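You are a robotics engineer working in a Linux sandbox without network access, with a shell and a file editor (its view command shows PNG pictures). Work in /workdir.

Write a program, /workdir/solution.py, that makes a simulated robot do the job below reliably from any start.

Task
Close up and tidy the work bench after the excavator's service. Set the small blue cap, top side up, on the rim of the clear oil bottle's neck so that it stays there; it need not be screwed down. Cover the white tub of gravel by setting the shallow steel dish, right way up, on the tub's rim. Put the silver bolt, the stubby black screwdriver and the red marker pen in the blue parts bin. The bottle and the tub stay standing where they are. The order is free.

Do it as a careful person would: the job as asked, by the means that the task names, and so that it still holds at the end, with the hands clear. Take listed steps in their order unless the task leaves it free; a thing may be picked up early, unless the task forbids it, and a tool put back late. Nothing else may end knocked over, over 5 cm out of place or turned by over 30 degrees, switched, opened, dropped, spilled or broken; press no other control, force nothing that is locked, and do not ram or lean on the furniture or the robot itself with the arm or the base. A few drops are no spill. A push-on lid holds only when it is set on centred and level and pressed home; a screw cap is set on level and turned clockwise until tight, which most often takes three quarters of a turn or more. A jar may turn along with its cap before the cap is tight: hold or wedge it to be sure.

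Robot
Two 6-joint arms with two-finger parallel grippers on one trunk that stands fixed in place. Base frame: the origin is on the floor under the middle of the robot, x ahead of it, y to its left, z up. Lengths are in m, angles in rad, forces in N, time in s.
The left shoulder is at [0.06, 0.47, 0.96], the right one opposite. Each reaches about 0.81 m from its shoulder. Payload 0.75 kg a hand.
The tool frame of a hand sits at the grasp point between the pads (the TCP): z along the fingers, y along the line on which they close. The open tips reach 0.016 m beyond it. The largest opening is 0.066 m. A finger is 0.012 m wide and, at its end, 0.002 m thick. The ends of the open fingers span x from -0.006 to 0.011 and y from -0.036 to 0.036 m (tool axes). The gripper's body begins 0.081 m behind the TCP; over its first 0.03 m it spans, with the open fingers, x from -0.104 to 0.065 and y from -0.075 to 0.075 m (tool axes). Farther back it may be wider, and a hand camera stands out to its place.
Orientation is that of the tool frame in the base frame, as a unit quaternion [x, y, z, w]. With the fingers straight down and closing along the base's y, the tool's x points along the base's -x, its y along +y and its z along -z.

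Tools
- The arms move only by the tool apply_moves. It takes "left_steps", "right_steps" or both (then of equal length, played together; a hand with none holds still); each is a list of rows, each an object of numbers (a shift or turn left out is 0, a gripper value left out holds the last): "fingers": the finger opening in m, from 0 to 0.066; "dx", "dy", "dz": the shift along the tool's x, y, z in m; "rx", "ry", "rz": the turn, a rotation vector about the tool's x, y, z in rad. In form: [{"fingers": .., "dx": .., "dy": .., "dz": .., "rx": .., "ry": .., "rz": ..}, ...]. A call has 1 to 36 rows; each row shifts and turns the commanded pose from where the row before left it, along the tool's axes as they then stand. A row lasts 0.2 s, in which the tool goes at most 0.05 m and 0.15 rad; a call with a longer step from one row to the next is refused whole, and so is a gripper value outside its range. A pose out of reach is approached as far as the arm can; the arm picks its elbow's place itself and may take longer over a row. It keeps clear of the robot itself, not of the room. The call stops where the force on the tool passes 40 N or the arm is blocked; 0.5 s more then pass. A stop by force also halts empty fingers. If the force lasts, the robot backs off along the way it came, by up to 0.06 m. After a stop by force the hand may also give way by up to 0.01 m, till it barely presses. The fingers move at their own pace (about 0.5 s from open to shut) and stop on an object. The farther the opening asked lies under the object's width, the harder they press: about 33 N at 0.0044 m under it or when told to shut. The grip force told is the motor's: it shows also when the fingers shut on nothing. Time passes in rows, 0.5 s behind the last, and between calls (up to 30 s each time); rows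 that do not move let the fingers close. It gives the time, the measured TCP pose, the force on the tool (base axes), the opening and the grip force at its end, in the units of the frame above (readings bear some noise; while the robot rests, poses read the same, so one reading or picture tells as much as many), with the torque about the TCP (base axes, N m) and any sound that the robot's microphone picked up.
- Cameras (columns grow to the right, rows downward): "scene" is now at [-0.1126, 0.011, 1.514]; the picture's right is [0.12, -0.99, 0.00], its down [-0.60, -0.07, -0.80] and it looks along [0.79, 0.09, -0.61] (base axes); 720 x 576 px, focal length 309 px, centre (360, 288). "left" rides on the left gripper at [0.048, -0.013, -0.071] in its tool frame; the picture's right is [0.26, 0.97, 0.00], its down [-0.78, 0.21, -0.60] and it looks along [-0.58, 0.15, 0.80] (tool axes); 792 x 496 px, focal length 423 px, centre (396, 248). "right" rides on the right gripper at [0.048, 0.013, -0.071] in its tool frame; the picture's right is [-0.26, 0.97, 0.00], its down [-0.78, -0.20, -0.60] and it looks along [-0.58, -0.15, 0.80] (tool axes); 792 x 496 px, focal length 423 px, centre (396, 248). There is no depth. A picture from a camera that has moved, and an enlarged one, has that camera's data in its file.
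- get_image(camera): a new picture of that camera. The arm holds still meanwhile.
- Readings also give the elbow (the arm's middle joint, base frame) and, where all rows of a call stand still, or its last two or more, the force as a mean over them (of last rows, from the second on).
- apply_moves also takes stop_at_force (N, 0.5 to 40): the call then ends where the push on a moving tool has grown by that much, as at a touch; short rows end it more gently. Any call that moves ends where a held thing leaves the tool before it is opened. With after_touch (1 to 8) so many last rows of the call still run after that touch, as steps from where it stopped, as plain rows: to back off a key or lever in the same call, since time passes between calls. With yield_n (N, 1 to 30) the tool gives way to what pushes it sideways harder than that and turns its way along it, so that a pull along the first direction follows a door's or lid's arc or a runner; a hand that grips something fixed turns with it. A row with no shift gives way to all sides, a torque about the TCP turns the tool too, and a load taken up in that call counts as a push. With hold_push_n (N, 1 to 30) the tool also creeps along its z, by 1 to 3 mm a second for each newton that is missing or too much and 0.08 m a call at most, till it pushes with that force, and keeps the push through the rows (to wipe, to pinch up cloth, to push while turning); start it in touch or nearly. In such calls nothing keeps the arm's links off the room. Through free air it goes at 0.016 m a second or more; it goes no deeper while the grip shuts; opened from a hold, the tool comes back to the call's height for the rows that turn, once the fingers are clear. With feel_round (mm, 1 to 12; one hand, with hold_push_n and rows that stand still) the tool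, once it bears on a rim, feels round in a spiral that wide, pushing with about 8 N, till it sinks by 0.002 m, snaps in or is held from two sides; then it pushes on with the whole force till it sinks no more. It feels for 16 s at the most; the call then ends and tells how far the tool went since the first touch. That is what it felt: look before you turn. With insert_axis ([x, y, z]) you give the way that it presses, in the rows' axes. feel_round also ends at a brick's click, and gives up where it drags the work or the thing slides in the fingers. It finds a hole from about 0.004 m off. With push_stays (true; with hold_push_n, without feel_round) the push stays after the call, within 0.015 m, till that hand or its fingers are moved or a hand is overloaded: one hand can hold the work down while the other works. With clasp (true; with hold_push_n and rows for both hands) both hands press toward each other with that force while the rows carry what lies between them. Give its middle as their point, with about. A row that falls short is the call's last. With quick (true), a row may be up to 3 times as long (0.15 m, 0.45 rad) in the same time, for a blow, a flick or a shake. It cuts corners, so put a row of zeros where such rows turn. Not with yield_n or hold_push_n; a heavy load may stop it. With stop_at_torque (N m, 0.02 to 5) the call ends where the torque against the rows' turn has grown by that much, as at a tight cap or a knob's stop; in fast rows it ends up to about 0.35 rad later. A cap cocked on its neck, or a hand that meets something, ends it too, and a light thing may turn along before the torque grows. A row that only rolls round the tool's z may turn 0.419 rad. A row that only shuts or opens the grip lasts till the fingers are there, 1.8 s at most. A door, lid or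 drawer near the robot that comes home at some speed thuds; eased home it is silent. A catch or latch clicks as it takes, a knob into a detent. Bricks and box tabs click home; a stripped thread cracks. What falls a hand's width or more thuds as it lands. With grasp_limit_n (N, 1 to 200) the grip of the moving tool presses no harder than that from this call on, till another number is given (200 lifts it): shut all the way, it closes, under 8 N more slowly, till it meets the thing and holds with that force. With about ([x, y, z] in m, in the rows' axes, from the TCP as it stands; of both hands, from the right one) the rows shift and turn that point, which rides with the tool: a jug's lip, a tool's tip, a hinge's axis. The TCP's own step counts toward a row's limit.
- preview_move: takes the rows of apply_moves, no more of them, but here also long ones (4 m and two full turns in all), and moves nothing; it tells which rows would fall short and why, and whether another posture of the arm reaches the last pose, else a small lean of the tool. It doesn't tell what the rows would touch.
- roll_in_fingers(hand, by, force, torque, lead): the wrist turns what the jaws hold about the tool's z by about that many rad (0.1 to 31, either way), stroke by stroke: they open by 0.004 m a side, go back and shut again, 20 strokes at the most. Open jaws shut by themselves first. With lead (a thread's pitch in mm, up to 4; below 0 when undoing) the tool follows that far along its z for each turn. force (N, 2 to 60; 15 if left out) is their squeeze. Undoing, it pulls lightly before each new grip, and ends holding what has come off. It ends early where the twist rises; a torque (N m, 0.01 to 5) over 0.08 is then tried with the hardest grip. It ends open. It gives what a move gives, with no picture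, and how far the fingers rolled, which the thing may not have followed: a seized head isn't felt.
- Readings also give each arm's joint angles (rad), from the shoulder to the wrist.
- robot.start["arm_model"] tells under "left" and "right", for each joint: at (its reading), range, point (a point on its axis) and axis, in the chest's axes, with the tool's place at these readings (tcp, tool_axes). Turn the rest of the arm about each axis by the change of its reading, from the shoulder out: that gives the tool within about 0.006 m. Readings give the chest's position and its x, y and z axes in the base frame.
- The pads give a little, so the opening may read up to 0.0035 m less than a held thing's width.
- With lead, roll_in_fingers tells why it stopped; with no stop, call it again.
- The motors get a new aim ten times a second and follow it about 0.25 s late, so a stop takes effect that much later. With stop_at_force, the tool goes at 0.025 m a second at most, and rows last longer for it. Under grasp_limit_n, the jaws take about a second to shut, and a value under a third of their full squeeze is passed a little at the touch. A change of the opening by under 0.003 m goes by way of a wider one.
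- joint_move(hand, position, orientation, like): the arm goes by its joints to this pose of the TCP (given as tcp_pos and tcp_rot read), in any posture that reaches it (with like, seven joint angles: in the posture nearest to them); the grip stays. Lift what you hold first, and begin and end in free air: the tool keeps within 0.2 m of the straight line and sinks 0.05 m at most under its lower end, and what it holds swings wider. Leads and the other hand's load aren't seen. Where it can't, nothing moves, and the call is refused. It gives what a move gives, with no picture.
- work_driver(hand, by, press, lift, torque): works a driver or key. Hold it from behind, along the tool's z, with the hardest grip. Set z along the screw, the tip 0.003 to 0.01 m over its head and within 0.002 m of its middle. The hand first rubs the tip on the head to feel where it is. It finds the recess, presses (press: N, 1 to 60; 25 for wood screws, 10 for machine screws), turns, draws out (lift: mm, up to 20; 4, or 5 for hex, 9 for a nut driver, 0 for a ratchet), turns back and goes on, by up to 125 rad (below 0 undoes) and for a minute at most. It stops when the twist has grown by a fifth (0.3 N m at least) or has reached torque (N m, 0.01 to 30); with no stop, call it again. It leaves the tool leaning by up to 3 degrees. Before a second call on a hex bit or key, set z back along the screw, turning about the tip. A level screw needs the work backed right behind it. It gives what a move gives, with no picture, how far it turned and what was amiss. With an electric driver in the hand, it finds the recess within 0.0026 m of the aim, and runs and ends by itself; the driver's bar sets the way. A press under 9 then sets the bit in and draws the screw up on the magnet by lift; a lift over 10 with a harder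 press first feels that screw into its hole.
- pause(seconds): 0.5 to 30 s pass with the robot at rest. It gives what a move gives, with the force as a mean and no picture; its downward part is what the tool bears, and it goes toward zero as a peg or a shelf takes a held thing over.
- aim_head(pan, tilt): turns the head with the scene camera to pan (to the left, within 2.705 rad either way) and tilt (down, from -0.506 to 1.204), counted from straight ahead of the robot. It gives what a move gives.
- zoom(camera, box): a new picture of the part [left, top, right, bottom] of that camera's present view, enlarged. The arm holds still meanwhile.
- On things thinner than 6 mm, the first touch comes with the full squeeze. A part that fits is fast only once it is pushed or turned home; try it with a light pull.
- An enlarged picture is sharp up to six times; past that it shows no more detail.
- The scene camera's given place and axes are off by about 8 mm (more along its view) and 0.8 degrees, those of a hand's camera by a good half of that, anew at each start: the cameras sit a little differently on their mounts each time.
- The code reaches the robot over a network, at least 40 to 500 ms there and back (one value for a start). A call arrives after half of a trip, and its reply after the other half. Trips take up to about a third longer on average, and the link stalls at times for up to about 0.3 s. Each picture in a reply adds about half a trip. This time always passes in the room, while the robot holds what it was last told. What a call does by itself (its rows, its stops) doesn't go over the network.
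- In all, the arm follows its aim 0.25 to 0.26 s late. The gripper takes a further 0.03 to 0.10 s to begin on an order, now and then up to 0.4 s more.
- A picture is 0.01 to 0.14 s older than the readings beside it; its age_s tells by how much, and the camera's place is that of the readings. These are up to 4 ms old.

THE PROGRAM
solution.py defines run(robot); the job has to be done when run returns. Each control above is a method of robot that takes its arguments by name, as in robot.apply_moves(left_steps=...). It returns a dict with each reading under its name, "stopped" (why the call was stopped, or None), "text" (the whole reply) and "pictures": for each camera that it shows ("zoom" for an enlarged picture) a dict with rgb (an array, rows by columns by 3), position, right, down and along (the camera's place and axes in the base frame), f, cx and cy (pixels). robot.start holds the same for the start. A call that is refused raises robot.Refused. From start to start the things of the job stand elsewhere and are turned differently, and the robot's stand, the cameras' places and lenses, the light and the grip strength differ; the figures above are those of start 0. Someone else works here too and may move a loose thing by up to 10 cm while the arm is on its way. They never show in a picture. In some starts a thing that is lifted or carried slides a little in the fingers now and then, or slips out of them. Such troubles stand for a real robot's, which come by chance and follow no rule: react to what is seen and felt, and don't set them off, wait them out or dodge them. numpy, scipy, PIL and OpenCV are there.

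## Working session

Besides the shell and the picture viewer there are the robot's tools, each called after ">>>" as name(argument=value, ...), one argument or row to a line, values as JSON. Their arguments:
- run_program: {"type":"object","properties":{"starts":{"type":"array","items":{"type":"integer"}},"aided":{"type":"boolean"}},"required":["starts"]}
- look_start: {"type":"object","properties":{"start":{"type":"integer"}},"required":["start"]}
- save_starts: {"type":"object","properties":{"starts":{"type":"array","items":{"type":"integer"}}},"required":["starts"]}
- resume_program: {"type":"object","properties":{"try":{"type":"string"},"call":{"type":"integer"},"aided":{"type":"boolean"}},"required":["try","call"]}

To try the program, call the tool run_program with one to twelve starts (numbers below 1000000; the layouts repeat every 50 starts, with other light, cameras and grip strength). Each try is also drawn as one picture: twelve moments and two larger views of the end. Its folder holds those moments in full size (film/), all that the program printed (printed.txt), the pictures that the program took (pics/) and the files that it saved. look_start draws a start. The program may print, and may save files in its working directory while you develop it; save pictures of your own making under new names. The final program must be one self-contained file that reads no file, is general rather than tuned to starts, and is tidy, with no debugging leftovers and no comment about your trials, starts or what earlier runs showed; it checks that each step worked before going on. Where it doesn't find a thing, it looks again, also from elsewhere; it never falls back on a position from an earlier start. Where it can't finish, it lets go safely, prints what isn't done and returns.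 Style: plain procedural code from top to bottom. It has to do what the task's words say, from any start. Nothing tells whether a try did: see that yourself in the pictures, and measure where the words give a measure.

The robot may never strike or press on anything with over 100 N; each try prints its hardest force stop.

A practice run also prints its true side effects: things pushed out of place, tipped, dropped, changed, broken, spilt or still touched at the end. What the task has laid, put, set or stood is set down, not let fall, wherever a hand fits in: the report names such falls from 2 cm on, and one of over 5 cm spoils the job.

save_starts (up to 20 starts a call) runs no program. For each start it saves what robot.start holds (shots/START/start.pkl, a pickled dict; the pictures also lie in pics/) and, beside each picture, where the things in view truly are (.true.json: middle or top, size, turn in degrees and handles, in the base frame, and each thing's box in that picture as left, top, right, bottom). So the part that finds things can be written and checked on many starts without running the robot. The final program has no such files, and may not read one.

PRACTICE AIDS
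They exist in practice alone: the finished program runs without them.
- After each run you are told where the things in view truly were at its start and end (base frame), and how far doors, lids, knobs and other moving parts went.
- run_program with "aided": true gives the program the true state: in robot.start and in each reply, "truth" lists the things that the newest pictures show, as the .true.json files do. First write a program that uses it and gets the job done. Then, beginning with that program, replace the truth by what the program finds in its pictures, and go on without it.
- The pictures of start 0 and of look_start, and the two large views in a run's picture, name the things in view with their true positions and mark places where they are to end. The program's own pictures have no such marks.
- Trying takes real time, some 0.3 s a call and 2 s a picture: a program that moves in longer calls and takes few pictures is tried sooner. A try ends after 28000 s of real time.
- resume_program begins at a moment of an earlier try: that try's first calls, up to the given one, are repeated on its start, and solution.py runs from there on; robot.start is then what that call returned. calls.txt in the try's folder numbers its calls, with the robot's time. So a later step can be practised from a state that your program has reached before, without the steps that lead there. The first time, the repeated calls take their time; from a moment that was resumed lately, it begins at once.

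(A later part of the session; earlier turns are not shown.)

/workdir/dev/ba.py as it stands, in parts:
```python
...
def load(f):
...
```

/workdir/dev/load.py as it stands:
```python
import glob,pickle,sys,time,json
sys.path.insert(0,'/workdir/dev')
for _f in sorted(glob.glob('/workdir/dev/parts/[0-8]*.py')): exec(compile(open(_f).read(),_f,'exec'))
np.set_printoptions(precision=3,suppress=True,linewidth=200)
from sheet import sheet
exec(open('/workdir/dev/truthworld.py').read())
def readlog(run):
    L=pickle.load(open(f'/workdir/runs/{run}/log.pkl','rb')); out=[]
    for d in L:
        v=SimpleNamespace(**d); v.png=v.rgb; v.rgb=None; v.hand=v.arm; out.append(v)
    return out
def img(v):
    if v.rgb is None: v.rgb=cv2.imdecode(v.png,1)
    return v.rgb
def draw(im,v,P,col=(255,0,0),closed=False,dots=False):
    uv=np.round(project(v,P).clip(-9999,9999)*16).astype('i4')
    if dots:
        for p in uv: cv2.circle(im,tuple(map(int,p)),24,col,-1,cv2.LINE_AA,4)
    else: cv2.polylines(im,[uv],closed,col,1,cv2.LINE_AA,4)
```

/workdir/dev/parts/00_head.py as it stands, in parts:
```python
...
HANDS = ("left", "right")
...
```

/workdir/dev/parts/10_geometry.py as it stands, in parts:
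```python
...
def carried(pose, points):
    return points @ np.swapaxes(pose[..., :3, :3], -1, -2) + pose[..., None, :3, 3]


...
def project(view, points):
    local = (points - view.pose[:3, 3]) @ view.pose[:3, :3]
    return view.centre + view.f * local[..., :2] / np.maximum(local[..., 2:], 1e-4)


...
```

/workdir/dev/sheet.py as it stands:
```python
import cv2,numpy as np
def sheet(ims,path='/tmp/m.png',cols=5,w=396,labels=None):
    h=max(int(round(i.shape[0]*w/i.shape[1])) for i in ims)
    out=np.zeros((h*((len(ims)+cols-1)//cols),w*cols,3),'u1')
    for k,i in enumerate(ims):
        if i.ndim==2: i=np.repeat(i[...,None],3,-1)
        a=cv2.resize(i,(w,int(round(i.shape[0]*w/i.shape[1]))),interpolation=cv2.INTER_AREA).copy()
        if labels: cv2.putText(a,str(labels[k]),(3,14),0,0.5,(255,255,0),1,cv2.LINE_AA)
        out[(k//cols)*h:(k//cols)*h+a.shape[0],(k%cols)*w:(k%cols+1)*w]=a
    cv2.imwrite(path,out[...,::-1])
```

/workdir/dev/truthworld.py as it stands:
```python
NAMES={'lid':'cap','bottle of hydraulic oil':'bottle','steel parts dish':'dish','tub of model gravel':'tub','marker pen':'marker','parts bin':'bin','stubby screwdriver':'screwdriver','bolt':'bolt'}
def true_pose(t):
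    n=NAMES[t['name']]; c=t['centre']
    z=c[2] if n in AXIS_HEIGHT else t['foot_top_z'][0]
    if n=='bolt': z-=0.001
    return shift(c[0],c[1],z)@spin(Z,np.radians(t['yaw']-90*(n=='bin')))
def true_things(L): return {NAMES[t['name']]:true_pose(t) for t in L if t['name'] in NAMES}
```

>>> run_program(
  starts=[0,1,2,4,6,7,8,9,11,13,16,19],
  aided=true,
)

```text
start 0: the program ran to its end; ended at 78 s after 41 calls; force stops 0; side effects: none; picture: runs/011_start0/film.png
truly, at the start (base frame, m): lid middle [0.54, -0.4, 0.908], turned -90.0 degrees; bottle of hydraulic oil middle [0.448, -0.296, 0.994], turned 173.0 degrees; steel parts dish middle [0.652, 0.054, 0.921], turned -89.0 degrees; tub of model gravel middle [0.409, -0.094, 0.943], turned -33.0 degrees; marker pen middle [0.444, 0.399, 0.909], turned 176.0 degrees; parts bin middle [0.457, 0.252, 0.962], turned 91.0 degrees; stubby screwdriver middle [0.472, 0.115, 0.916], turned -47.0 degrees; bolt middle [0.413, 0.034, 0.909], turned 6.0 degrees; kitchen scale tare button middle [0.634, 0.455, 0.919], slid to -0.0 (shut 0.0, open 0.002)
truly, at the end (base frame, m): lid middle [0.54, -0.4, 0.908], turned -90.0 degrees; bottle of hydraulic oil middle [0.448, -0.296, 0.994], turned 173.0 degrees; steel parts dish middle [0.652, 0.054, 0.921], turned -89.0 degrees; tub of model gravel middle [0.409, -0.094, 0.943], turned -33.0 degrees; marker pen middle [0.444, 0.399, 0.909], turned 176.0 degrees; parts bin middle [0.457, 0.252, 0.962], turned 91.0 degrees; stubby screwdriver middle [0.472, 0.115, 0.916], turned -47.0 degrees; bolt middle [0.413, 0.034, 0.909], turned 6.0 degrees
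truly, parts that move: kitchen scale tare button slides from 0 (shut) to 2 (open) mm: -0 at the start, -0 to -0 on the way, -0 at the end; left bench drawer slides from 0 (shut) to 340 (open) mm: 0 at the start, 0 to 0 on the way, 0 at the end; charger start key slides from 0 (shut) to 2 (open) mm: -0 at the start, -0 to -0 on the way, -0 at the end; right bench drawer slides from 0 (shut) to 340 (open) mm: 0 at the start, 0 to 0 on the way, 0 at the end
[41 t=75] scene [-0.0021  0.0007  0.0007 -0.0107  0.0029 -0.0015] [(7, array([0.9, 1. , 1. , 1. , 1. , 1. , 1. ])), (5, array([1, 1, 1, 1, 1]))]
[41 t=75] left [-0.0044  0.0006 -0.0101  0.0251  0.0051 -0.0414 -0.001  -0.0008 -0.0044  0.0029 -0.0011 -0.0053 -0.0002  0.0029 -0.0012]
[41 t=75] right [ 0.0022 -0.0016 -0.0036  0.011  -0.0109  0.0141  0.001  -0.0004 -0.0021  0.0022  0.0003  0.0074  0.004   0.0043  0.0037]
cpu 21.787656352 pictures 15

start 1: the program ran to its end; ended at 67 s after 41 calls; force stops 0; side effects: none; picture: runs/011_start1/film.png
truly, at the start (base frame, m): lid middle [0.49, -0.45, 0.908], turned -90.0 degrees; bottle of hydraulic oil middle [0.603, -0.368, 0.994], turned 33.0 degrees; steel parts dish middle [0.581, 0.005, 0.921], turned 115.0 degrees; tub of model gravel middle [0.408, -0.178, 0.943], turned -103.0 degrees; marker pen middle [0.365, 0.429, 0.909], turned -33.0 degrees; parts bin middle [0.434, 0.236, 0.962], turned 77.0 degrees; stubby screwdriver middle [0.339, 0.068, 0.916], turned -106.0 degrees; bolt middle [0.415, -0.063, 0.909], turned -122.0 degrees; kitchen scale tare button middle [0.584, 0.405, 0.919], slid to -0.0 (shut 0.0, open 0.002); right bench drawer middle [0.468, -0.32, 0.789], slid to 0.0 (shut 0.0, open 0.34); kitchen scale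 middle [0.67, 0.46, 0.909], turned -90.0 degrees
truly, at the end (base frame, m): lid middle [0.49, -0.45, 0.908], turned -90.0 degrees; bottle of hydraulic oil middle [0.603, -0.368, 0.994], turned 33.0 degrees; steel parts dish middle [0.581, 0.005, 0.921], turned 115.0 degrees; tub of model gravel middle [0.408, -0.178, 0.943], turned -103.0 degrees; marker pen middle [0.365, 0.429, 0.909], turned -33.0 degrees; parts bin middle [0.434, 0.236, 0.962], turned 77.0 degrees; stubby screwdriver middle [0.339, 0.068, 0.916], turned -106.0 degrees; bolt middle [0.415, -0.063, 0.909], turned -122.0 degrees; right bench drawer middle [0.468, -0.32, 0.789], slid to 0.0 (shut 0.0, open 0.34)
truly, parts that move: kitchen scale tare button slides from 0 (shut) to 2 (open) mm: -0 at the start, -0 to -0 on the way, -0 at the end; right bench drawer slides from 0 (shut) to 340 (open) mm: 0 at the start, 0 to 0 on the way, 0 at the end; left bench drawer slides from 0 (shut) to 340 (open) mm: 0 at the start, 0 to 0 on the way, 0 at the end; charger start key slides from 0 (shut) to 2 (open) mm: -0 at the start, -0 to -0 on the way, -0 at the end
[41 t=66] scene [-0.0003 -0.0019  0.0106  0.0007  0.0017 -0.0027] [(7, array([0.8, 1. , 0.8, 1. , 1. , 1. , 1. ])), (6, array([1. , 1. , 1. , 1. , 1. , 0.9]))]
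[41 t=66] left [-0.0009 -0.     -0.0088  0.0272 -0.0091 -0.0224 -0.0032  0.0005 -0.0036  0.0022 -0.0023 -0.009   0.0017  0.0039  0.001 ]
[41 t=66] right [-0.0018 -0.0015 -0.0037  0.0283 -0.0471  0.0326 -0.0019 -0.0007 -0.0017 -0.0002 -0.0017 -0.0071  0.0089 -0.0037 -0.0005]
cpu 15.889918878 pictures 15

start 2: the program ran to its end; ended at 66 s after 41 calls; force stops 0; side effects: none; picture: runs/011_start2/film.png
truly, at the start (base frame, m): lid middle [0.54, -0.5, 0.908], turned -90.0 degrees; bottle of hydraulic oil middle [0.405, -0.352, 0.994], turned -82.0 degrees; steel parts dish middle [0.62, -0.04, 0.921], turned -90.0 degrees; tub of model gravel middle [0.515, -0.214, 0.943], turned 100.0 degrees; marker pen middle [0.381, 0.328, 0.909], turned -110.0 degrees; parts bin middle [0.67, 0.18, 0.962], turned -5.0 degrees; stubby screwdriver middle [0.423, 0.043, 0.916], turned 178.0 degrees; bolt middle [0.401, -0.139, 0.909], turned 128.0 degrees; kitchen scale tare button middle [0.634, 0.355, 0.919], slid to -0.0 (shut 0.0, open 0.002); right bench drawer middle [0.518, -0.37, 0.789], slid to 0.0 (shut 0.0, open 0.34)
truly, at the end (base frame, m): lid middle [0.54, -0.5, 0.908], turned -90.0 degrees; bottle of hydraulic oil middle [0.405, -0.352, 0.994], turned -82.0 degrees; steel parts dish middle [0.62, -0.04, 0.921], turned -90.0 degrees; tub of model gravel middle [0.515, -0.214, 0.943], turned 100.0 degrees; marker pen middle [0.381, 0.328, 0.909], turned -110.0 degrees; parts bin middle [0.67, 0.18, 0.962], turned -5.0 degrees; stubby screwdriver middle [0.423, 0.043, 0.916], turned 178.0 degrees; bolt middle [0.401, -0.139, 0.909], turned 128.0 degrees; right bench drawer middle [0.518, -0.37, 0.789], slid to 0.0 (shut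 0.0, open 0.34)
truly, parts that move: kitchen scale tare button slides from 0 (shut) to 2 (open) mm: -0 at the start, -0 to -0 on the way, -0 at the end; right bench drawer slides from 0 (shut) to 340 (open) mm: 0 at the start, 0 to 0 on the way, 0 at the end; left bench drawer slides from 0 (shut) to 340 (open) mm: 0 at the start, 0 to 0 on the way, 0 at the end
[41 t=65] scene [-0.0095  0.0042  0.0049 -0.0069  0.001   0.0042] [(7, array([0.5, 1. , 1. , 1. , 1. , 1. , 1. ])), (7, array([0.7, 1. , 1. , 1. , 1. , 0.9, 1. ]))]
[41 t=65] left [-0.0154  0.0018 -0.0041  0.0562 -0.0019 -0.0128 -0.0073 -0.0039 -0.0026 -0.001  -0.0012  0.0058  0.0056  0.004   0.0023]
[41 t=65] right [-0.0047 -0.0148 -0.0004  0.024   0.0669 -0.0404  0.0069 -0.0015 -0.0067  0.0044  0.0002  0.0032  0.0073  0.0066  0.0013]
cpu 18.449754672999997 pictures 15

start 4: the program ran to its end; ended at 83 s after 41 calls; force stops 0; side effects: none; picture: runs/011_start4/film.png
truly, at the start (base frame, m): lid middle [0.49, -0.35, 0.908], turned -90.0 degrees; bottle of hydraulic oil middle [0.335, -0.176, 0.994], turned 46.0 degrees; steel parts dish middle [0.57, 0.11, 0.921], turned -90.0 degrees; tub of model gravel middle [0.503, -0.077, 0.943], turned 114.0 degrees; marker pen middle [0.433, 0.487, 0.909], turned 151.0 degrees; parts bin middle [0.438, 0.299, 0.962], turned -85.0 degrees; stubby screwdriver middle [0.35, 0.151, 0.916], turned 76.0 degrees; bolt middle [0.356, 0.021, 0.909], turned -88.0 degrees
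truly, at the end (base frame, m): lid middle [0.49, -0.35, 0.908], turned -90.0 degrees; bottle of hydraulic oil middle [0.335, -0.176, 0.994], turned 46.0 degrees; steel parts dish middle [0.57, 0.11, 0.921], turned -90.0 degrees; tub of model gravel middle [0.503, -0.077, 0.943], turned 114.0 degrees; marker pen middle [0.433, 0.487, 0.909], turned 151.0 degrees; parts bin middle [0.438, 0.299, 0.962], turned -85.0 degrees; stubby screwdriver middle [0.35, 0.151, 0.916], turned 76.0 degrees; bolt middle [0.356, 0.021, 0.909], turned -88.0 degrees; left bench drawer middle [0.468, 0.365, 0.789], slid to 0.0 (shut 0.0, open 0.34)
truly, parts that move: left bench drawer slides from 0 (shut) to 340 (open) mm: 0 at the start, 0 to 0 on the way, 0 at the end; kitchen scale tare button slides from 0 (shut) to 2 (open) mm: -0 at the start, -0 to -0 on the way, -0 at the end; charger start key slides from 0 (shut) to 2 (open) mm: -0 at the start, -0 to -0 on the way, -0 at the end; right bench drawer slides from 0 (shut) to 340 (open) mm: 0 at the start, 0 to 0 on the way, 0 at the end; oil flow dial turns from -120 (shut) to 120 (open) degrees: 0 at the start, 0 to 0 on the way, 0 at the end; transmitter power switch slides from -12 (shut) to 0 (open) mm: -0 at the start, -0 to -0 on the way, -0 at the end; right stick turns from 0 (shut) to 25 (open) degrees: 0 at the start, 0 to 0 on the way, 0 at the end
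[41 t=80] scene [-0.0081  0.0065 -0.0049 -0.0065 -0.0183  0.0088] [(7, array([1. , 1. , 1. , 1. , 0.9, 1. , 1. ])), (5, array([1, 1, 1, 1, 1]))]
[41 t=80] left [-0.0094  0.0081 -0.0074  0.0326  0.0145 -0.0238 -0.0011 -0.0014  0.0007 -0.0013  0.0033 -0.008  -0.0002 -0.003  -0.0036]
[41 t=80] right [-0.0052 -0.0039  0.0071  0.0198  0.0358 -0.0062  0.0056 -0.0031 -0.     -0.0027  0.0053  0.0093 -0.0031  0.0052  0.004 ]
cpu 18.073876844 pictures 15

start 6: the program ran to its end; ended at 72 s after 41 calls; force stops 0; side effects: none; picture: runs/011_start6/film.png
truly, at the start (base frame, m): lid middle [0.49, -0.4, 0.908], turned -90.0 degrees; bottle of hydraulic oil middle [0.44, -0.235, 0.994], turned -74.0 degrees; steel parts dish middle [0.559, 0.066, 0.921], turned -72.0 degrees; tub of model gravel middle [0.49, -0.1, 0.943], turned -90.0 degrees; marker pen middle [0.399, 0.557, 0.909], turned -24.0 degrees; parts bin middle [0.427, 0.358, 0.962], turned -164.0 degrees; stubby screwdriver middle [0.393, 0.015, 0.916], turned 103.0 degrees; bolt middle [0.321, 0.032, 0.909], turned -97.0 degrees; left bench drawer middle [0.468, 0.315, 0.789], slid to 0.0 (shut 0.0, open 0.34); kitchen scale middle [0.67, 0.51, 0.909], turned -90.0 degrees
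truly, at the end (base frame, m): lid middle [0.49, -0.4, 0.908], turned -90.0 degrees; bottle of hydraulic oil middle [0.44, -0.235, 0.994], turned -74.0 degrees; steel parts dish middle [0.559, 0.066, 0.921], turned -72.0 degrees; tub of model gravel middle [0.49, -0.1, 0.943], turned -90.0 degrees; marker pen middle [0.399, 0.557, 0.909], turned -24.0 degrees; parts bin middle [0.427, 0.358, 0.962], turned -164.0 degrees; stubby screwdriver middle [0.393, 0.015, 0.916], turned 103.0 degrees; bolt middle [0.321, 0.032, 0.909], turned -97.0 degrees; left bench drawer middle [0.468, 0.315, 0.789], slid to 0.0 (shut 0.0, open 0.34); kitchen scale middle [0.67, 0.51, 0.909], turned -90.0 degrees
truly, parts that move: left bench drawer slides from 0 (shut) to 340 (open) mm: 0 at the start, 0 to 0 on the way, 0 at the end; charger start key slides from 0 (shut) to 2 (open) mm: -0 at the start, -0 to -0 on the way, -0 at the end; kitchen scale tare button slides from 0 (shut) to 2 (open) mm: -0 at the start, -0 to -0 on the way, -0 at the end; right bench drawer slides from 0 (shut) to 340 (open) mm: 0 at the start, 0 to 0 on the way, 0 at the end
[41 t=70] scene [-0.0035 -0.0039  0.0016  0.0001 -0.0081  0.0031] [(7, array([0.9, 1. , 0.9, 1. , 1. , 1. , 1. ])), (6, array([1. , 1. , 1. , 1. , 1. , 0.8]))]
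[41 t=70] left [-0.0157  0.0031 -0.0015  0.0516 -0.0171  0.0115 -0.0002 -0.0017  0.0003  0.0048  0.0008  0.0024 -0.0042  0.0036  0.0025]
[41 t=70] right [ 0.0175  0.0071 -0.0054 -0.0586 -0.025  -0.0102 -0.0019 -0.0003  0.0029 -0.0034 -0.0009  0.0002 -0.001  -0.0025 -0.0019]
cpu 15.866807423 pictures 15

start 7: the program ran to its end; ended at 69 s after 41 calls; force stops 0; side effects: none; picture: runs/011_start7/film.png
truly, at the start (base frame, m): lid middle [0.44, -0.4, 0.908], turned -90.0 degrees; bottle of hydraulic oil middle [0.38, -0.22, 0.994], turned 8.0 degrees; steel parts dish middle [0.51, 0.06, 0.921], turned -90.0 degrees; tub of model gravel middle [0.493, -0.089, 0.943], turned -4.0 degrees; marker pen middle [0.418, 0.507, 0.909], turned -143.0 degrees; parts bin middle [0.435, 0.292, 0.962], turned -88.0 degrees; stubby screwdriver middle [0.29, 0.123, 0.916], turned 110.0 degrees; bolt middle [0.331, -0.051, 0.909], turned -138.0 degrees; kitchen scale tare button middle [0.534, 0.455, 0.919], slid to -0.0 (shut 0.0, open 0.002); kitchen scale middle [0.62, 0.51, 0.909], turned -90.0 degrees; left bench drawer middle [0.418, 0.315, 0.789], slid to 0.0 (shut 0.0, open 0.34); right bench drawer middle [0.418, -0.27, 0.789], slid to 0.0 (shut 0.0, open 0.34)
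truly, at the end (base frame, m): lid middle [0.44, -0.4, 0.908], turned -90.0 degrees; bottle of hydraulic oil middle [0.38, -0.22, 0.994], turned 8.0 degrees; steel parts dish middle [0.51, 0.06, 0.921], turned -90.0 degrees; tub of model gravel middle [0.493, -0.089, 0.943], turned -4.0 degrees; marker pen middle [0.418, 0.507, 0.909], turned -143.0 degrees; parts bin middle [0.435, 0.292, 0.962], turned -88.0 degrees; stubby screwdriver middle [0.29, 0.123, 0.916], turned 110.0 degrees; bolt middle [0.331, -0.051, 0.909], turned -138.0 degrees; kitchen scale middle [0.62, 0.51, 0.909], turned -90.0 degrees; left bench drawer middle [0.418, 0.315, 0.789], slid to 0.0 (shut 0.0, open 0.34); right bench drawer middle [0.418, -0.27, 0.789], slid to 0.0 (shut 0.0, open 0.34)
truly, parts that move: kitchen scale tare button slides from 0 (shut) to 2 (open) mm: -0 at the start, -0 to -0 on the way, -0 at the end; left bench drawer slides from 0 (shut) to 340 (open) mm: 0 at the start, 0 to 0 on the way, 0 at the end; right bench drawer slides from 0 (shut) to 340 (open) mm: 0 at the start, 0 to 0 on the way, 0 at the end; charger start key slides from 0 (shut) to 2 (open) mm: -0 at the start, -0 to -0 on the way, -0 at the end; oil flow dial turns from -120 (shut) to 120 (open) degrees: 0 at the start, 0 to 0 on the way, 0 at the end; transmitter power switch slides from -12 (shut) to 0 (open) mm: -0 at the start, -0 to -0 on the way, -0 at the end
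[41 t=68] scene [ 0.0003 -0.0022  0.0099  0.014  -0.0118  0.0011] [(7, array([1. , 0.9, 0.9, 1. , 1. , 1. , 1. ])), (6, array([0.7, 1. , 1. , 1. , 1. , 1. ]))]
[41 t=68] left [-0.0161  0.0001 -0.0128  0.0534 -0.0003 -0.0292 -0.0027 -0.002  -0.006  -0.0033  0.0011  0.0042  0.0052  0.0015 -0.0002]
[41 t=68] right [ 0.0092  0.0025  0.0008 -0.0296 -0.0236 -0.0001 -0.0022  0.0022  0.0013 -0.0008 -0.0005  0.0104  0.0004  0.0073  0.0056]
cpu 18.548055475 pictures 15

start 8: the program ran to its end; ended at 92 s after 41 calls; force stops 0; side effects: none; picture: runs/011_start8/film.png
truly, at the start (base frame, m): lid middle [0.49, -0.25, 0.908], turned -90.0 degrees; bottle of hydraulic oil middle [0.461, -0.097, 0.994], turned 78.0 degrees; steel parts dish middle [0.592, 0.199, 0.921], turned -176.0 degrees; tub of model gravel middle [0.544, 0.036, 0.943], turned 82.0 degrees; marker pen middle [0.354, 0.449, 0.909], turned -77.0 degrees; parts bin middle [0.562, 0.404, 0.962], turned 72.0 degrees; stubby screwdriver middle [0.324, 0.227, 0.916], turned 98.0 degrees; bolt middle [0.434, 0.17, 0.909], turned -115.0 degrees
truly, at the end (base frame, m): lid middle [0.49, -0.25, 0.908], turned -90.0 degrees; bottle of hydraulic oil middle [0.461, -0.097, 0.994], turned 78.0 degrees; steel parts dish middle [0.592, 0.199, 0.921], turned -176.0 degrees; tub of model gravel middle [0.544, 0.036, 0.943], turned 82.0 degrees; marker pen middle [0.354, 0.449, 0.909], turned -77.0 degrees; parts bin middle [0.562, 0.404, 0.962], turned 72.0 degrees; stubby screwdriver middle [0.324, 0.227, 0.916], turned 98.0 degrees; bolt middle [0.434, 0.17, 0.909], turned -115.0 degrees; left bench drawer middle [0.468, 0.465, 0.789], slid to 0.0 (shut 0.0, open 0.34)
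truly, parts that move: left bench drawer slides from 0 (shut) to 340 (open) mm: 0 at the start, 0 to 0 on the way, 0 at the end; kitchen scale tare button slides from 0 (shut) to 2 (open) mm: -0 at the start, -0 to -0 on the way, -0 at the end; charger start key slides from 0 (shut) to 2 (open) mm: -0 at the start, -0 to -0 on the way, -0 at the end; oil flow dial turns from -120 (shut) to 120 (open) degrees: 0 at the start, 0 to 0 on the way, 0 at the end; transmitter power switch slides from -12 (shut) to 0 (open) mm: -0 at the start, -0 to -0 on the way, -0 at the end; right stick turns from 0 (shut) to 25 (open) degrees: 0 at the start, 0 to 0 on the way, 0 at the end; right stick sideways turns from 0 (shut) to 25 (open) degrees: -0 at the start, -0 to -0 on the way, -0 at the end; right track lever turns from 0 (shut) to 25 (open) degrees: 0 at the start, 0 to 0 on the way, 0 at the end
[41 t=86] scene [-0.001   0.003   0.0056  0.0033 -0.0128 -0.0025] [(7, array([1., 1., 1., 1., 1., 1., 1.])), (7, array([1., 1., 1., 1., 1., 1., 1.]))]
[41 t=86] left [ 0.0121 -0.004   0.0029 -0.0219  0.0281 -0.0226  0.0039  0.0006 -0.0018  0.0053  0.0007 -0.0115 -0.002  -0.0038 -0.0054]
[41 t=86] right [-0.0033 -0.0001  0.0001  0.027  -0.0373 -0.0021 -0.005  -0.0011  0.0004  0.0012 -0.0014 -0.0024  0.003   0.0059  0.0041]
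cpu 17.512707742000003 pictures 15

start 9: the program ran to its end; ended at 84 s after 41 calls; force stops 0; side effects: none; picture: runs/011_start9/film.png
truly, at the start (base frame, m): lid middle [0.49, -0.55, 0.908], turned -90.0 degrees; bottle of hydraulic oil middle [0.529, -0.434, 0.994], turned -85.0 degrees; steel parts dish middle [0.57, -0.09, 0.921], turned -90.0 degrees; tub of model gravel middle [0.43, -0.298, 0.943], turned -105.0 degrees; marker pen middle [0.367, 0.395, 0.909], turned 82.0 degrees; parts bin middle [0.486, 0.146, 0.962], turned 91.0 degrees; stubby screwdriver middle [0.341, 0.008, 0.916], turned -17.0 degrees; bolt middle [0.366, -0.187, 0.909], turned 164.0 degrees
truly, at the end (base frame, m): lid middle [0.49, -0.55, 0.908], turned -90.0 degrees; bottle of hydraulic oil middle [0.529, -0.434, 0.994], turned -85.0 degrees; steel parts dish middle [0.57, -0.09, 0.921], turned -90.0 degrees; tub of model gravel middle [0.43, -0.298, 0.943], turned -105.0 degrees; marker pen middle [0.367, 0.395, 0.909], turned 82.0 degrees; parts bin middle [0.486, 0.146, 0.962], turned 91.0 degrees; stubby screwdriver middle [0.341, 0.008, 0.916], turned -17.0 degrees; bolt middle [0.366, -0.187, 0.909], turned 164.0 degrees; right bench drawer middle [0.468, -0.42, 0.789], slid to 0.0 (shut 0.0, open 0.34)
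truly, parts that move: right bench drawer slides from 0 (shut) to 340 (open) mm: 0 at the start, 0 to 0 on the way, 0 at the end; left bench drawer slides from 0 (shut) to 340 (open) mm: 0 at the start, 0 to 0 on the way, 0 at the end; kitchen scale tare button slides from 0 (shut) to 2 (open) mm: -0 at the start, -0 to -0 on the way, -0 at the end; charger start key slides from 0 (shut) to 2 (open) mm: -0 at the start, -0 to -0 on the way, -0 at the end
[41 t=80] scene [-0.0026 -0.0016  0.0002 -0.0089 -0.0194  0.01  ] [(7, array([0.6, 1. , 0.7, 1. , 1. , 1. , 1. ])), (5, array([1, 1, 1, 1, 1]))]
[41 t=80] left [-0.0157  0.001  -0.0038  0.0499 -0.0031  0.0175 -0.0002 -0.0017 -0.0009 -0.002   0.0006 -0.0065  0.0002 -0.003  -0.0007]
[41 t=80] right [ 0.0119  0.0042 -0.009  -0.034  -0.001  -0.0114 -0.0005  0.0002  0.0005 -0.0016  0.0002  0.0039 -0.0044 -0.0026 -0.0024]
cpu 18.763915794 pictures 15

start 11: the program ran to its end; ended at 83 s after 41 calls; force stops 0; side effects: none; picture: runs/011_start11/film.png
truly, at the start (base frame, m): lid middle [0.54, -0.45, 0.908], turned -90.0 degrees; bottle of hydraulic oil middle [0.451, -0.294, 0.994], turned 51.0 degrees; steel parts dish middle [0.62, 0.01, 0.921], turned -90.0 degrees; tub of model gravel middle [0.598, -0.226, 0.943], turned 165.0 degrees; marker pen middle [0.409, 0.33, 0.909], turned 92.0 degrees; parts bin middle [0.57, 0.219, 0.962], turned -73.0 degrees; stubby screwdriver middle [0.41, 0.06, 0.916], turned -178.0 degrees; bolt middle [0.423, -0.062, 0.909], turned -66.0 degrees; kitchen scale tare button middle [0.634, 0.405, 0.919], slid to -0.0 (shut 0.0, open 0.002)
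truly, at the end (base frame, m): lid middle [0.54, -0.45, 0.908], turned -90.0 degrees; bottle of hydraulic oil middle [0.451, -0.294, 0.994], turned 51.0 degrees; steel parts dish middle [0.62, 0.01, 0.921], turned -90.0 degrees; tub of model gravel middle [0.598, -0.226, 0.943], turned 165.0 degrees; marker pen middle [0.409, 0.33, 0.909], turned 92.0 degrees; parts bin middle [0.57, 0.219, 0.962], turned -73.0 degrees; stubby screwdriver middle [0.41, 0.06, 0.916], turned -178.0 degrees; bolt middle [0.423, -0.062, 0.909], turned -66.0 degrees
truly, parts that move: kitchen scale tare button slides from 0 (shut) to 2 (open) mm: -0 at the start, -0 to -0 on the way, -0 at the end; left bench drawer slides from 0 (shut) to 340 (open) mm: 0 at the start, 0 to 0 on the way, 0 at the end; charger start key slides from 0 (shut) to 2 (open) mm: -0 at the start, -0 to -0 on the way, -0 at the end; right bench drawer slides from 0 (shut) to 340 (open) mm: 0 at the start, 0 to 0 on the way, 0 at the end
[41 t=79] scene [-0.0003 -0.0021 -0.0119 -0.0181 -0.0097  0.0053] [(7, array([0.7, 1. , 1. , 1. , 0.8, 1. , 1. ])), (6, array([1. , 1. , 1. , 1. , 1. , 0.7]))]
[41 t=79] left [ 0.0196  0.0045 -0.0063 -0.0937 -0.002   0.0146  0.007   0.003   0.0026  0.0024 -0.0023 -0.0121 -0.0119 -0.0038 -0.0023]
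[41 t=79] right [-0.0031 -0.0022  0.0082 -0.0204 -0.0281 -0.0357 -0.003  -0.0032  0.001   0.002   0.0001 -0.005  -0.0053 -0.0095 -0.0099]
cpu 17.529939392 pictures 15

start 13: the program ran to its end; ended at 67 s after 41 calls; force stops 0; side effects: none; picture: runs/011_start13/film.png
truly, at the start (base frame, m): lid middle [0.49, -0.4, 0.908], turned -90.0 degrees; bottle of hydraulic oil middle [0.517, -0.156, 0.994], turned -40.0 degrees; steel parts dish middle [0.59, 0.053, 0.921], turned -89.0 degrees; tub of model gravel middle [0.358, -0.128, 0.943], turned 129.0 degrees; marker pen middle [0.521, 0.376, 0.909], turned 21.0 degrees; parts bin middle [0.525, 0.235, 0.962], turned -87.0 degrees; stubby screwdriver middle [0.432, 0.066, 0.916], turned -2.0 degrees; bolt middle [0.341, 0.103, 0.909], turned 98.0 degrees; kitchen scale tare button middle [0.584, 0.455, 0.919], slid to -0.0 (shut 0.0, open 0.002); left bench drawer middle [0.468, 0.315, 0.789], slid to 0.0 (shut 0.0, open 0.34); kitchen scale middle [0.67, 0.51, 0.909], turned -90.0 degrees
truly, at the end (base frame, m): lid middle [0.49, -0.4, 0.908], turned -90.0 degrees; bottle of hydraulic oil middle [0.517, -0.156, 0.994], turned -40.0 degrees; steel parts dish middle [0.59, 0.053, 0.921], turned -89.0 degrees; tub of model gravel middle [0.358, -0.128, 0.943], turned 129.0 degrees; marker pen middle [0.521, 0.376, 0.909], turned 21.0 degrees; parts bin middle [0.525, 0.235, 0.962], turned -87.0 degrees; stubby screwdriver middle [0.432, 0.066, 0.916], turned -2.0 degrees; bolt middle [0.341, 0.103, 0.909], turned 98.0 degrees; left bench drawer middle [0.468, 0.315, 0.789], slid to 0.0 (shut 0.0, open 0.34)
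truly, parts that move: kitchen scale tare button slides from 0 (shut) to 2 (open) mm: -0 at the start, -0 to -0 on the way, -0 at the end; left bench drawer slides from 0 (shut) to 340 (open) mm: 0 at the start, 0 to 0 on the way, 0 at the end; charger start key slides from 0 (shut) to 2 (open) mm: -0 at the start, -0 to -0 on the way, -0 at the end; right bench drawer slides from 0 (shut) to 340 (open) mm: 0 at the start, 0 to 0 on the way, 0 at the end; oil flow dial turns from -120 (shut) to 120 (open) degrees: 0 at the start, 0 to 0 on the way, 0 at the end
[41 t=66] scene [-0.0008  0.0058 -0.0024 -0.0048  0.0069  0.0075] [(7, array([0.9, 1. , 1. , 1. , 1. , 1. , 1. ])), (7, array([1. , 1. , 1. , 1. , 1. , 0.8, 1. ]))]
[41 t=66] left [ 0.0061 -0.0018  0.0003 -0.0386 -0.0233  0.0452  0.0013  0.0006 -0.0002  0.0009 -0.0019  0.0006  0.0046 -0.0034  0.0004]
[41 t=66] right [ 0.0004  0.0065 -0.0044 -0.0231  0.0215 -0.0398  0.0019 -0.001   0.0015  0.0026 -0.0015 -0.0038 -0.0028  0.0009 -0.0025]
cpu 16.674043622 pictures 15

start 16: the program ran to its end; ended at 71 s after 41 calls; force stops 0; side effects: none; picture: runs/011_start16/film.png
truly, at the start (base frame, m): lid middle [0.54, -0.35, 0.908], turned -90.0 degrees; bottle of hydraulic oil middle [0.405, -0.115, 0.994], turned 167.0 degrees; steel parts dish middle [0.624, 0.118, 0.921], turned -170.0 degrees; tub of model gravel middle [0.599, -0.163, 0.943], turned -54.0 degrees; marker pen middle [0.517, 0.497, 0.909], turned 30.0 degrees; parts bin middle [0.555, 0.298, 0.962], turned -91.0 degrees; stubby screwdriver middle [0.371, 0.17, 0.916], turned 98.0 degrees; bolt middle [0.46, 0.086, 0.909], turned -7.0 degrees
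truly, at the end (base frame, m): lid middle [0.54, -0.35, 0.908], turned -90.0 degrees; bottle of hydraulic oil middle [0.405, -0.115, 0.994], turned 167.0 degrees; steel parts dish middle [0.624, 0.118, 0.921], turned -170.0 degrees; tub of model gravel middle [0.599, -0.163, 0.943], turned -54.0 degrees; marker pen middle [0.517, 0.497, 0.909], turned 30.0 degrees; parts bin middle [0.555, 0.298, 0.962], turned -91.0 degrees; stubby screwdriver middle [0.371, 0.17, 0.916], turned 98.0 degrees; bolt middle [0.46, 0.086, 0.909], turned -7.0 degrees; left bench drawer middle [0.518, 0.365, 0.789], slid to 0.0 (shut 0.0, open 0.34)
truly, parts that move: left bench drawer slides from 0 (shut) to 340 (open) mm: 0 at the start, 0 to 0 on the way, 0 at the end; kitchen scale tare button slides from 0 (shut) to 2 (open) mm: -0 at the start, -0 to -0 on the way, -0 at the end; right bench drawer slides from 0 (shut) to 340 (open) mm: 0 at the start, 0 to 0 on the way, 0 at the end
[41 t=70] scene [-0.0054  0.0007  0.008   0.0027  0.0066 -0.0155] [(7, array([0.9, 1. , 1. , 1. , 1. , 1. , 1. ])), (6, array([1. , 1. , 1. , 1. , 1. , 0.8]))]
[41 t=70] left [-0.0117  0.0082 -0.0048  0.082   0.0279  0.0537 -0.0028 -0.0045 -0.0022 -0.0029  0.0032 -0.015   0.0155 -0.0036  0.0014]
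[41 t=70] right [ 0.0045 -0.0013  0.0015  0.024  -0.0164 -0.0199 -0.0002  0.0015 -0.0003  0.0003 -0.0022  0.0017 -0.0049  0.0052  0.0024]
cpu 17.28964207 pictures 15

start 19: the program ran to its end; ended at 71 s after 41 calls; force stops 0; side effects: none; picture: runs/011_start19/film.png
truly, at the start (base frame, m): lid middle [0.54, -0.4, 0.908], turned -90.0 degrees; bottle of hydraulic oil middle [0.576, -0.252, 0.994], turned -12.0 degrees; steel parts dish middle [0.646, 0.05, 0.921], turned -92.0 degrees; tub of model gravel middle [0.45, 0.0, 0.943], turned 95.0 degrees; marker pen middle [0.526, 0.554, 0.909], turned 150.0 degrees; parts bin middle [0.534, 0.281, 0.962], turned -78.0 degrees; stubby screwdriver middle [0.394, 0.12, 0.916], turned 165.0 degrees; bolt middle [0.507, 0.15, 0.909], turned 163.0 degrees
truly, at the end (base frame, m): lid middle [0.54, -0.4, 0.908], turned -90.0 degrees; bottle of hydraulic oil middle [0.576, -0.252, 0.994], turned -12.0 degrees; steel parts dish middle [0.646, 0.05, 0.921], turned -92.0 degrees; tub of model gravel middle [0.45, 0.0, 0.943], turned 95.0 degrees; marker pen middle [0.526, 0.554, 0.909], turned 150.0 degrees; parts bin middle [0.534, 0.281, 0.962], turned -78.0 degrees; stubby screwdriver middle [0.394, 0.12, 0.916], turned 165.0 degrees; bolt middle [0.507, 0.15, 0.909], turned 163.0 degrees
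truly, parts that move: kitchen scale tare button slides from 0 (shut) to 2 (open) mm: -0 at the start, -0 to -0 on the way, -0 at the end; left bench drawer slides from 0 (shut) to 340 (open) mm: 0 at the start, 0 to 0 on the way, 0 at the end; charger start key slides from 0 (shut) to 2 (open) mm: -0 at the start, -0 to -0 on the way, -0 at the end; right bench drawer slides from 0 (shut) to 340 (open) mm: 0 at the start, 0 to 0 on the way, 0 at the end
[41 t=69] scene [ 0.0079 -0.0039  0.0029  0.0004 -0.0019  0.0116] [(7, array([0.7, 0.8, 1. , 0.9, 1. , 1. , 1. ])), (6, array([1. , 1. , 1. , 1. , 1. , 0.8]))]
[41 t=69] left [-0.0244  0.0167 -0.0149  0.0506 -0.0808 -0.0502 -0.0084  0.0041  0.0029 -0.0005  0.     -0.0019  0.004   0.0009 -0.0026]
[41 t=69] right [-0.0006  0.0028 -0.0012 -0.0122 -0.0042 -0.0543  0.0058  0.0004  0.0024 -0.0023  0.0028  0.0081  0.0017  0.0062  0.0014]
cpu 27.692268946999995 pictures 15
```

```bash
cd /workdir; rm -rf runs/011_*/pics runs/011_*/film; sed -i 's/ARM_SPREAD = .*/ARM_SPREAD = np.r_[0.012, 0.006, 0.006, np.repeat([0.035, 0.005], 3), 0.003, 0.003, 0.008, np.full(3, 0.006)]/' dev/parts/30_calib.py; python - <<'E'
exec(open('/workdir/dev/load.py').read())
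ims=[]
for r in sorted(glob.glob('runs/011_*'))[:9]:
    L=readlog(r[5:])
    for h in HANDS:
        V=[v for v in L if v.hand==h]; v=V[1]; T=v.arms[h]['tool']
        m=np.max([img(u) for u in V[1:6]],0).copy()
        for s in (1,-1):
            P=np.array([[-.029,.033,-.05],[-.003,.033,.016],[.008,.033,.016],[.033,.033,-.05]])*[1,s,1]
            c=project(v,carried(T,np.array([[.003,.033*s,.012]])))[0]
            a=cv2.getRectSubPix(m,(70,70),tuple(map(float,np.round(c)))); a=cv2.resize(a,None,fx=3,fy=3,interpolation=cv2.INTER_CUBIC); a=(255*(a/255.)**.6).astype('u1')
            u=SimpleNamespace(pose=v.pose,f=v.f*3,centre=(v.centre-np.round(c)+35)*3-.5)
            draw(a,u,carried(T,P)); ims.append(a)
sheet(ims,cols=8,w=210)
E
```

```text
(no output)
```

View /tmp/m.png

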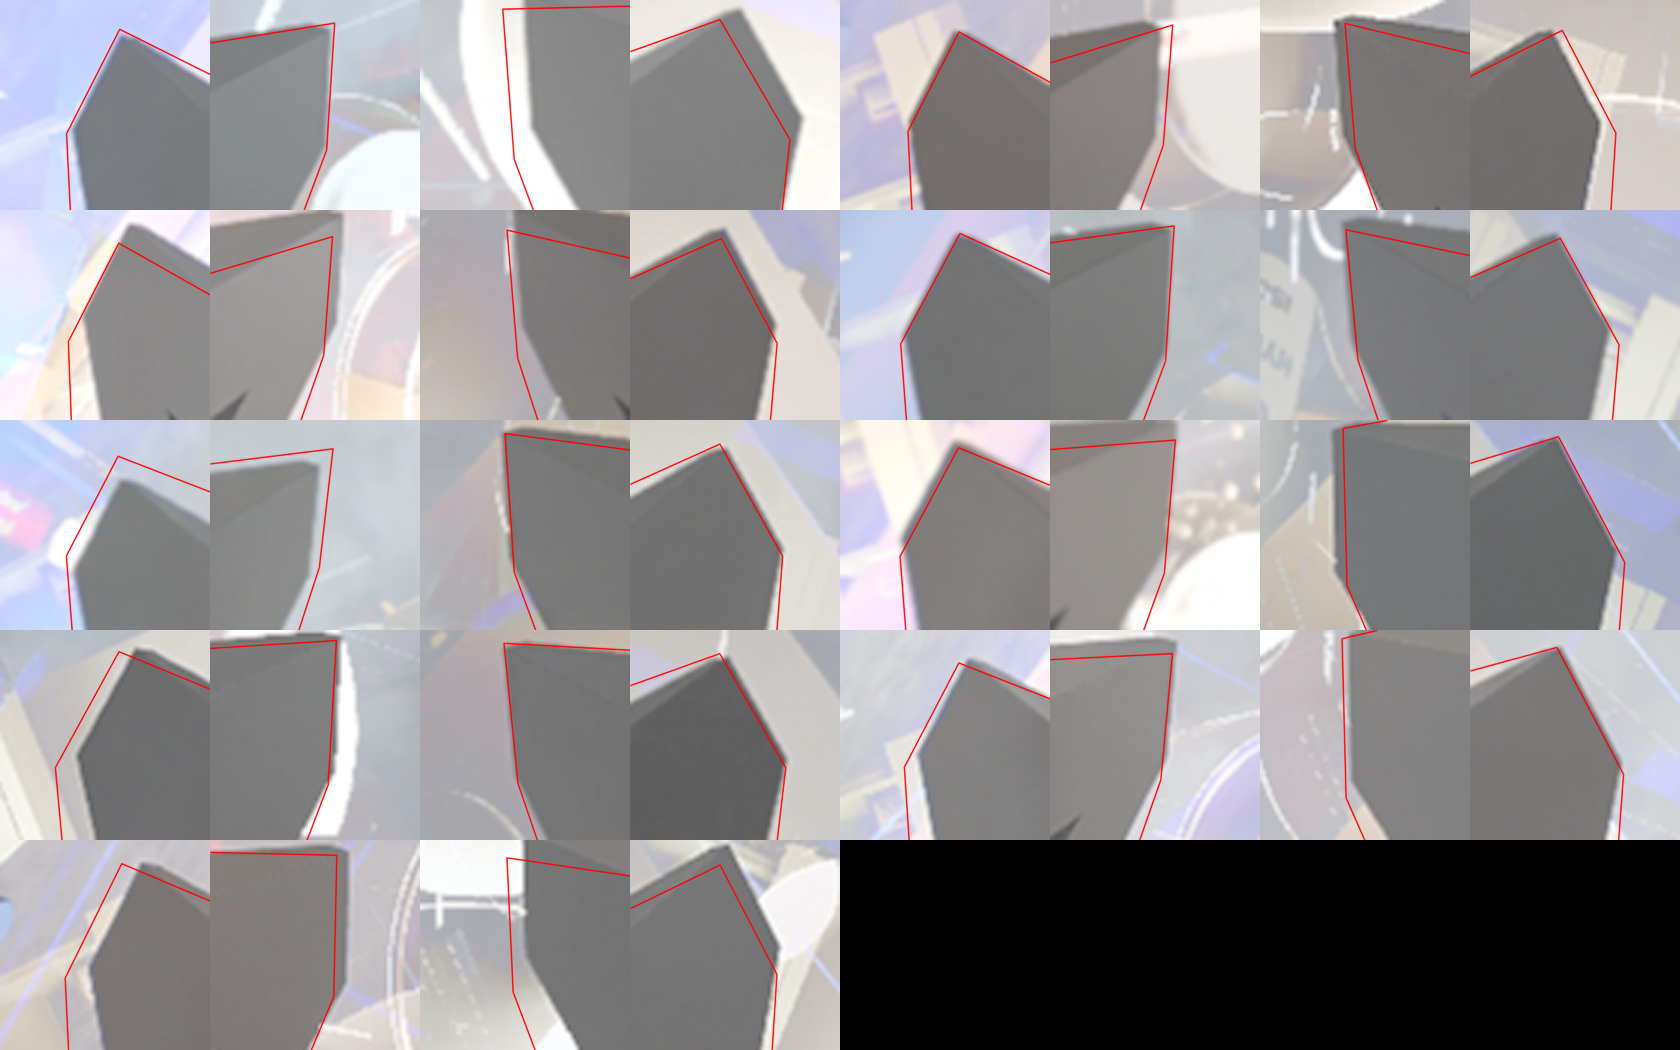

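```bash
cd /workdir; python - <<'E'
exec(open('/workdir/dev/load.py').read())
ims=[]
for r in ('011_start4','011_start19'):
    v=readlog(r)[0]; print(img(v).shape,v.f,v.centre); ims.append(img(v)[200:800,200:2000])
cv2.imwrite('/tmp/m2.png',np.vstack(ims)[...,::-1])
L=readlog('010_start3')
S=[v for v in L if v.n in (44,46,48,53,57,59,61,80,84,87,91,94,98,133,137,146,150,169,221,225,228,232,234,237)]
sheet([img(v) for v in S],cols=4,w=450,labels=[v.n for v in S])
E
```

```text
(1152, 2160, 3) 903.1 [1079.5  575.5]
(1152, 2160, 3) 1034.8 [1079.5  575.5]
```

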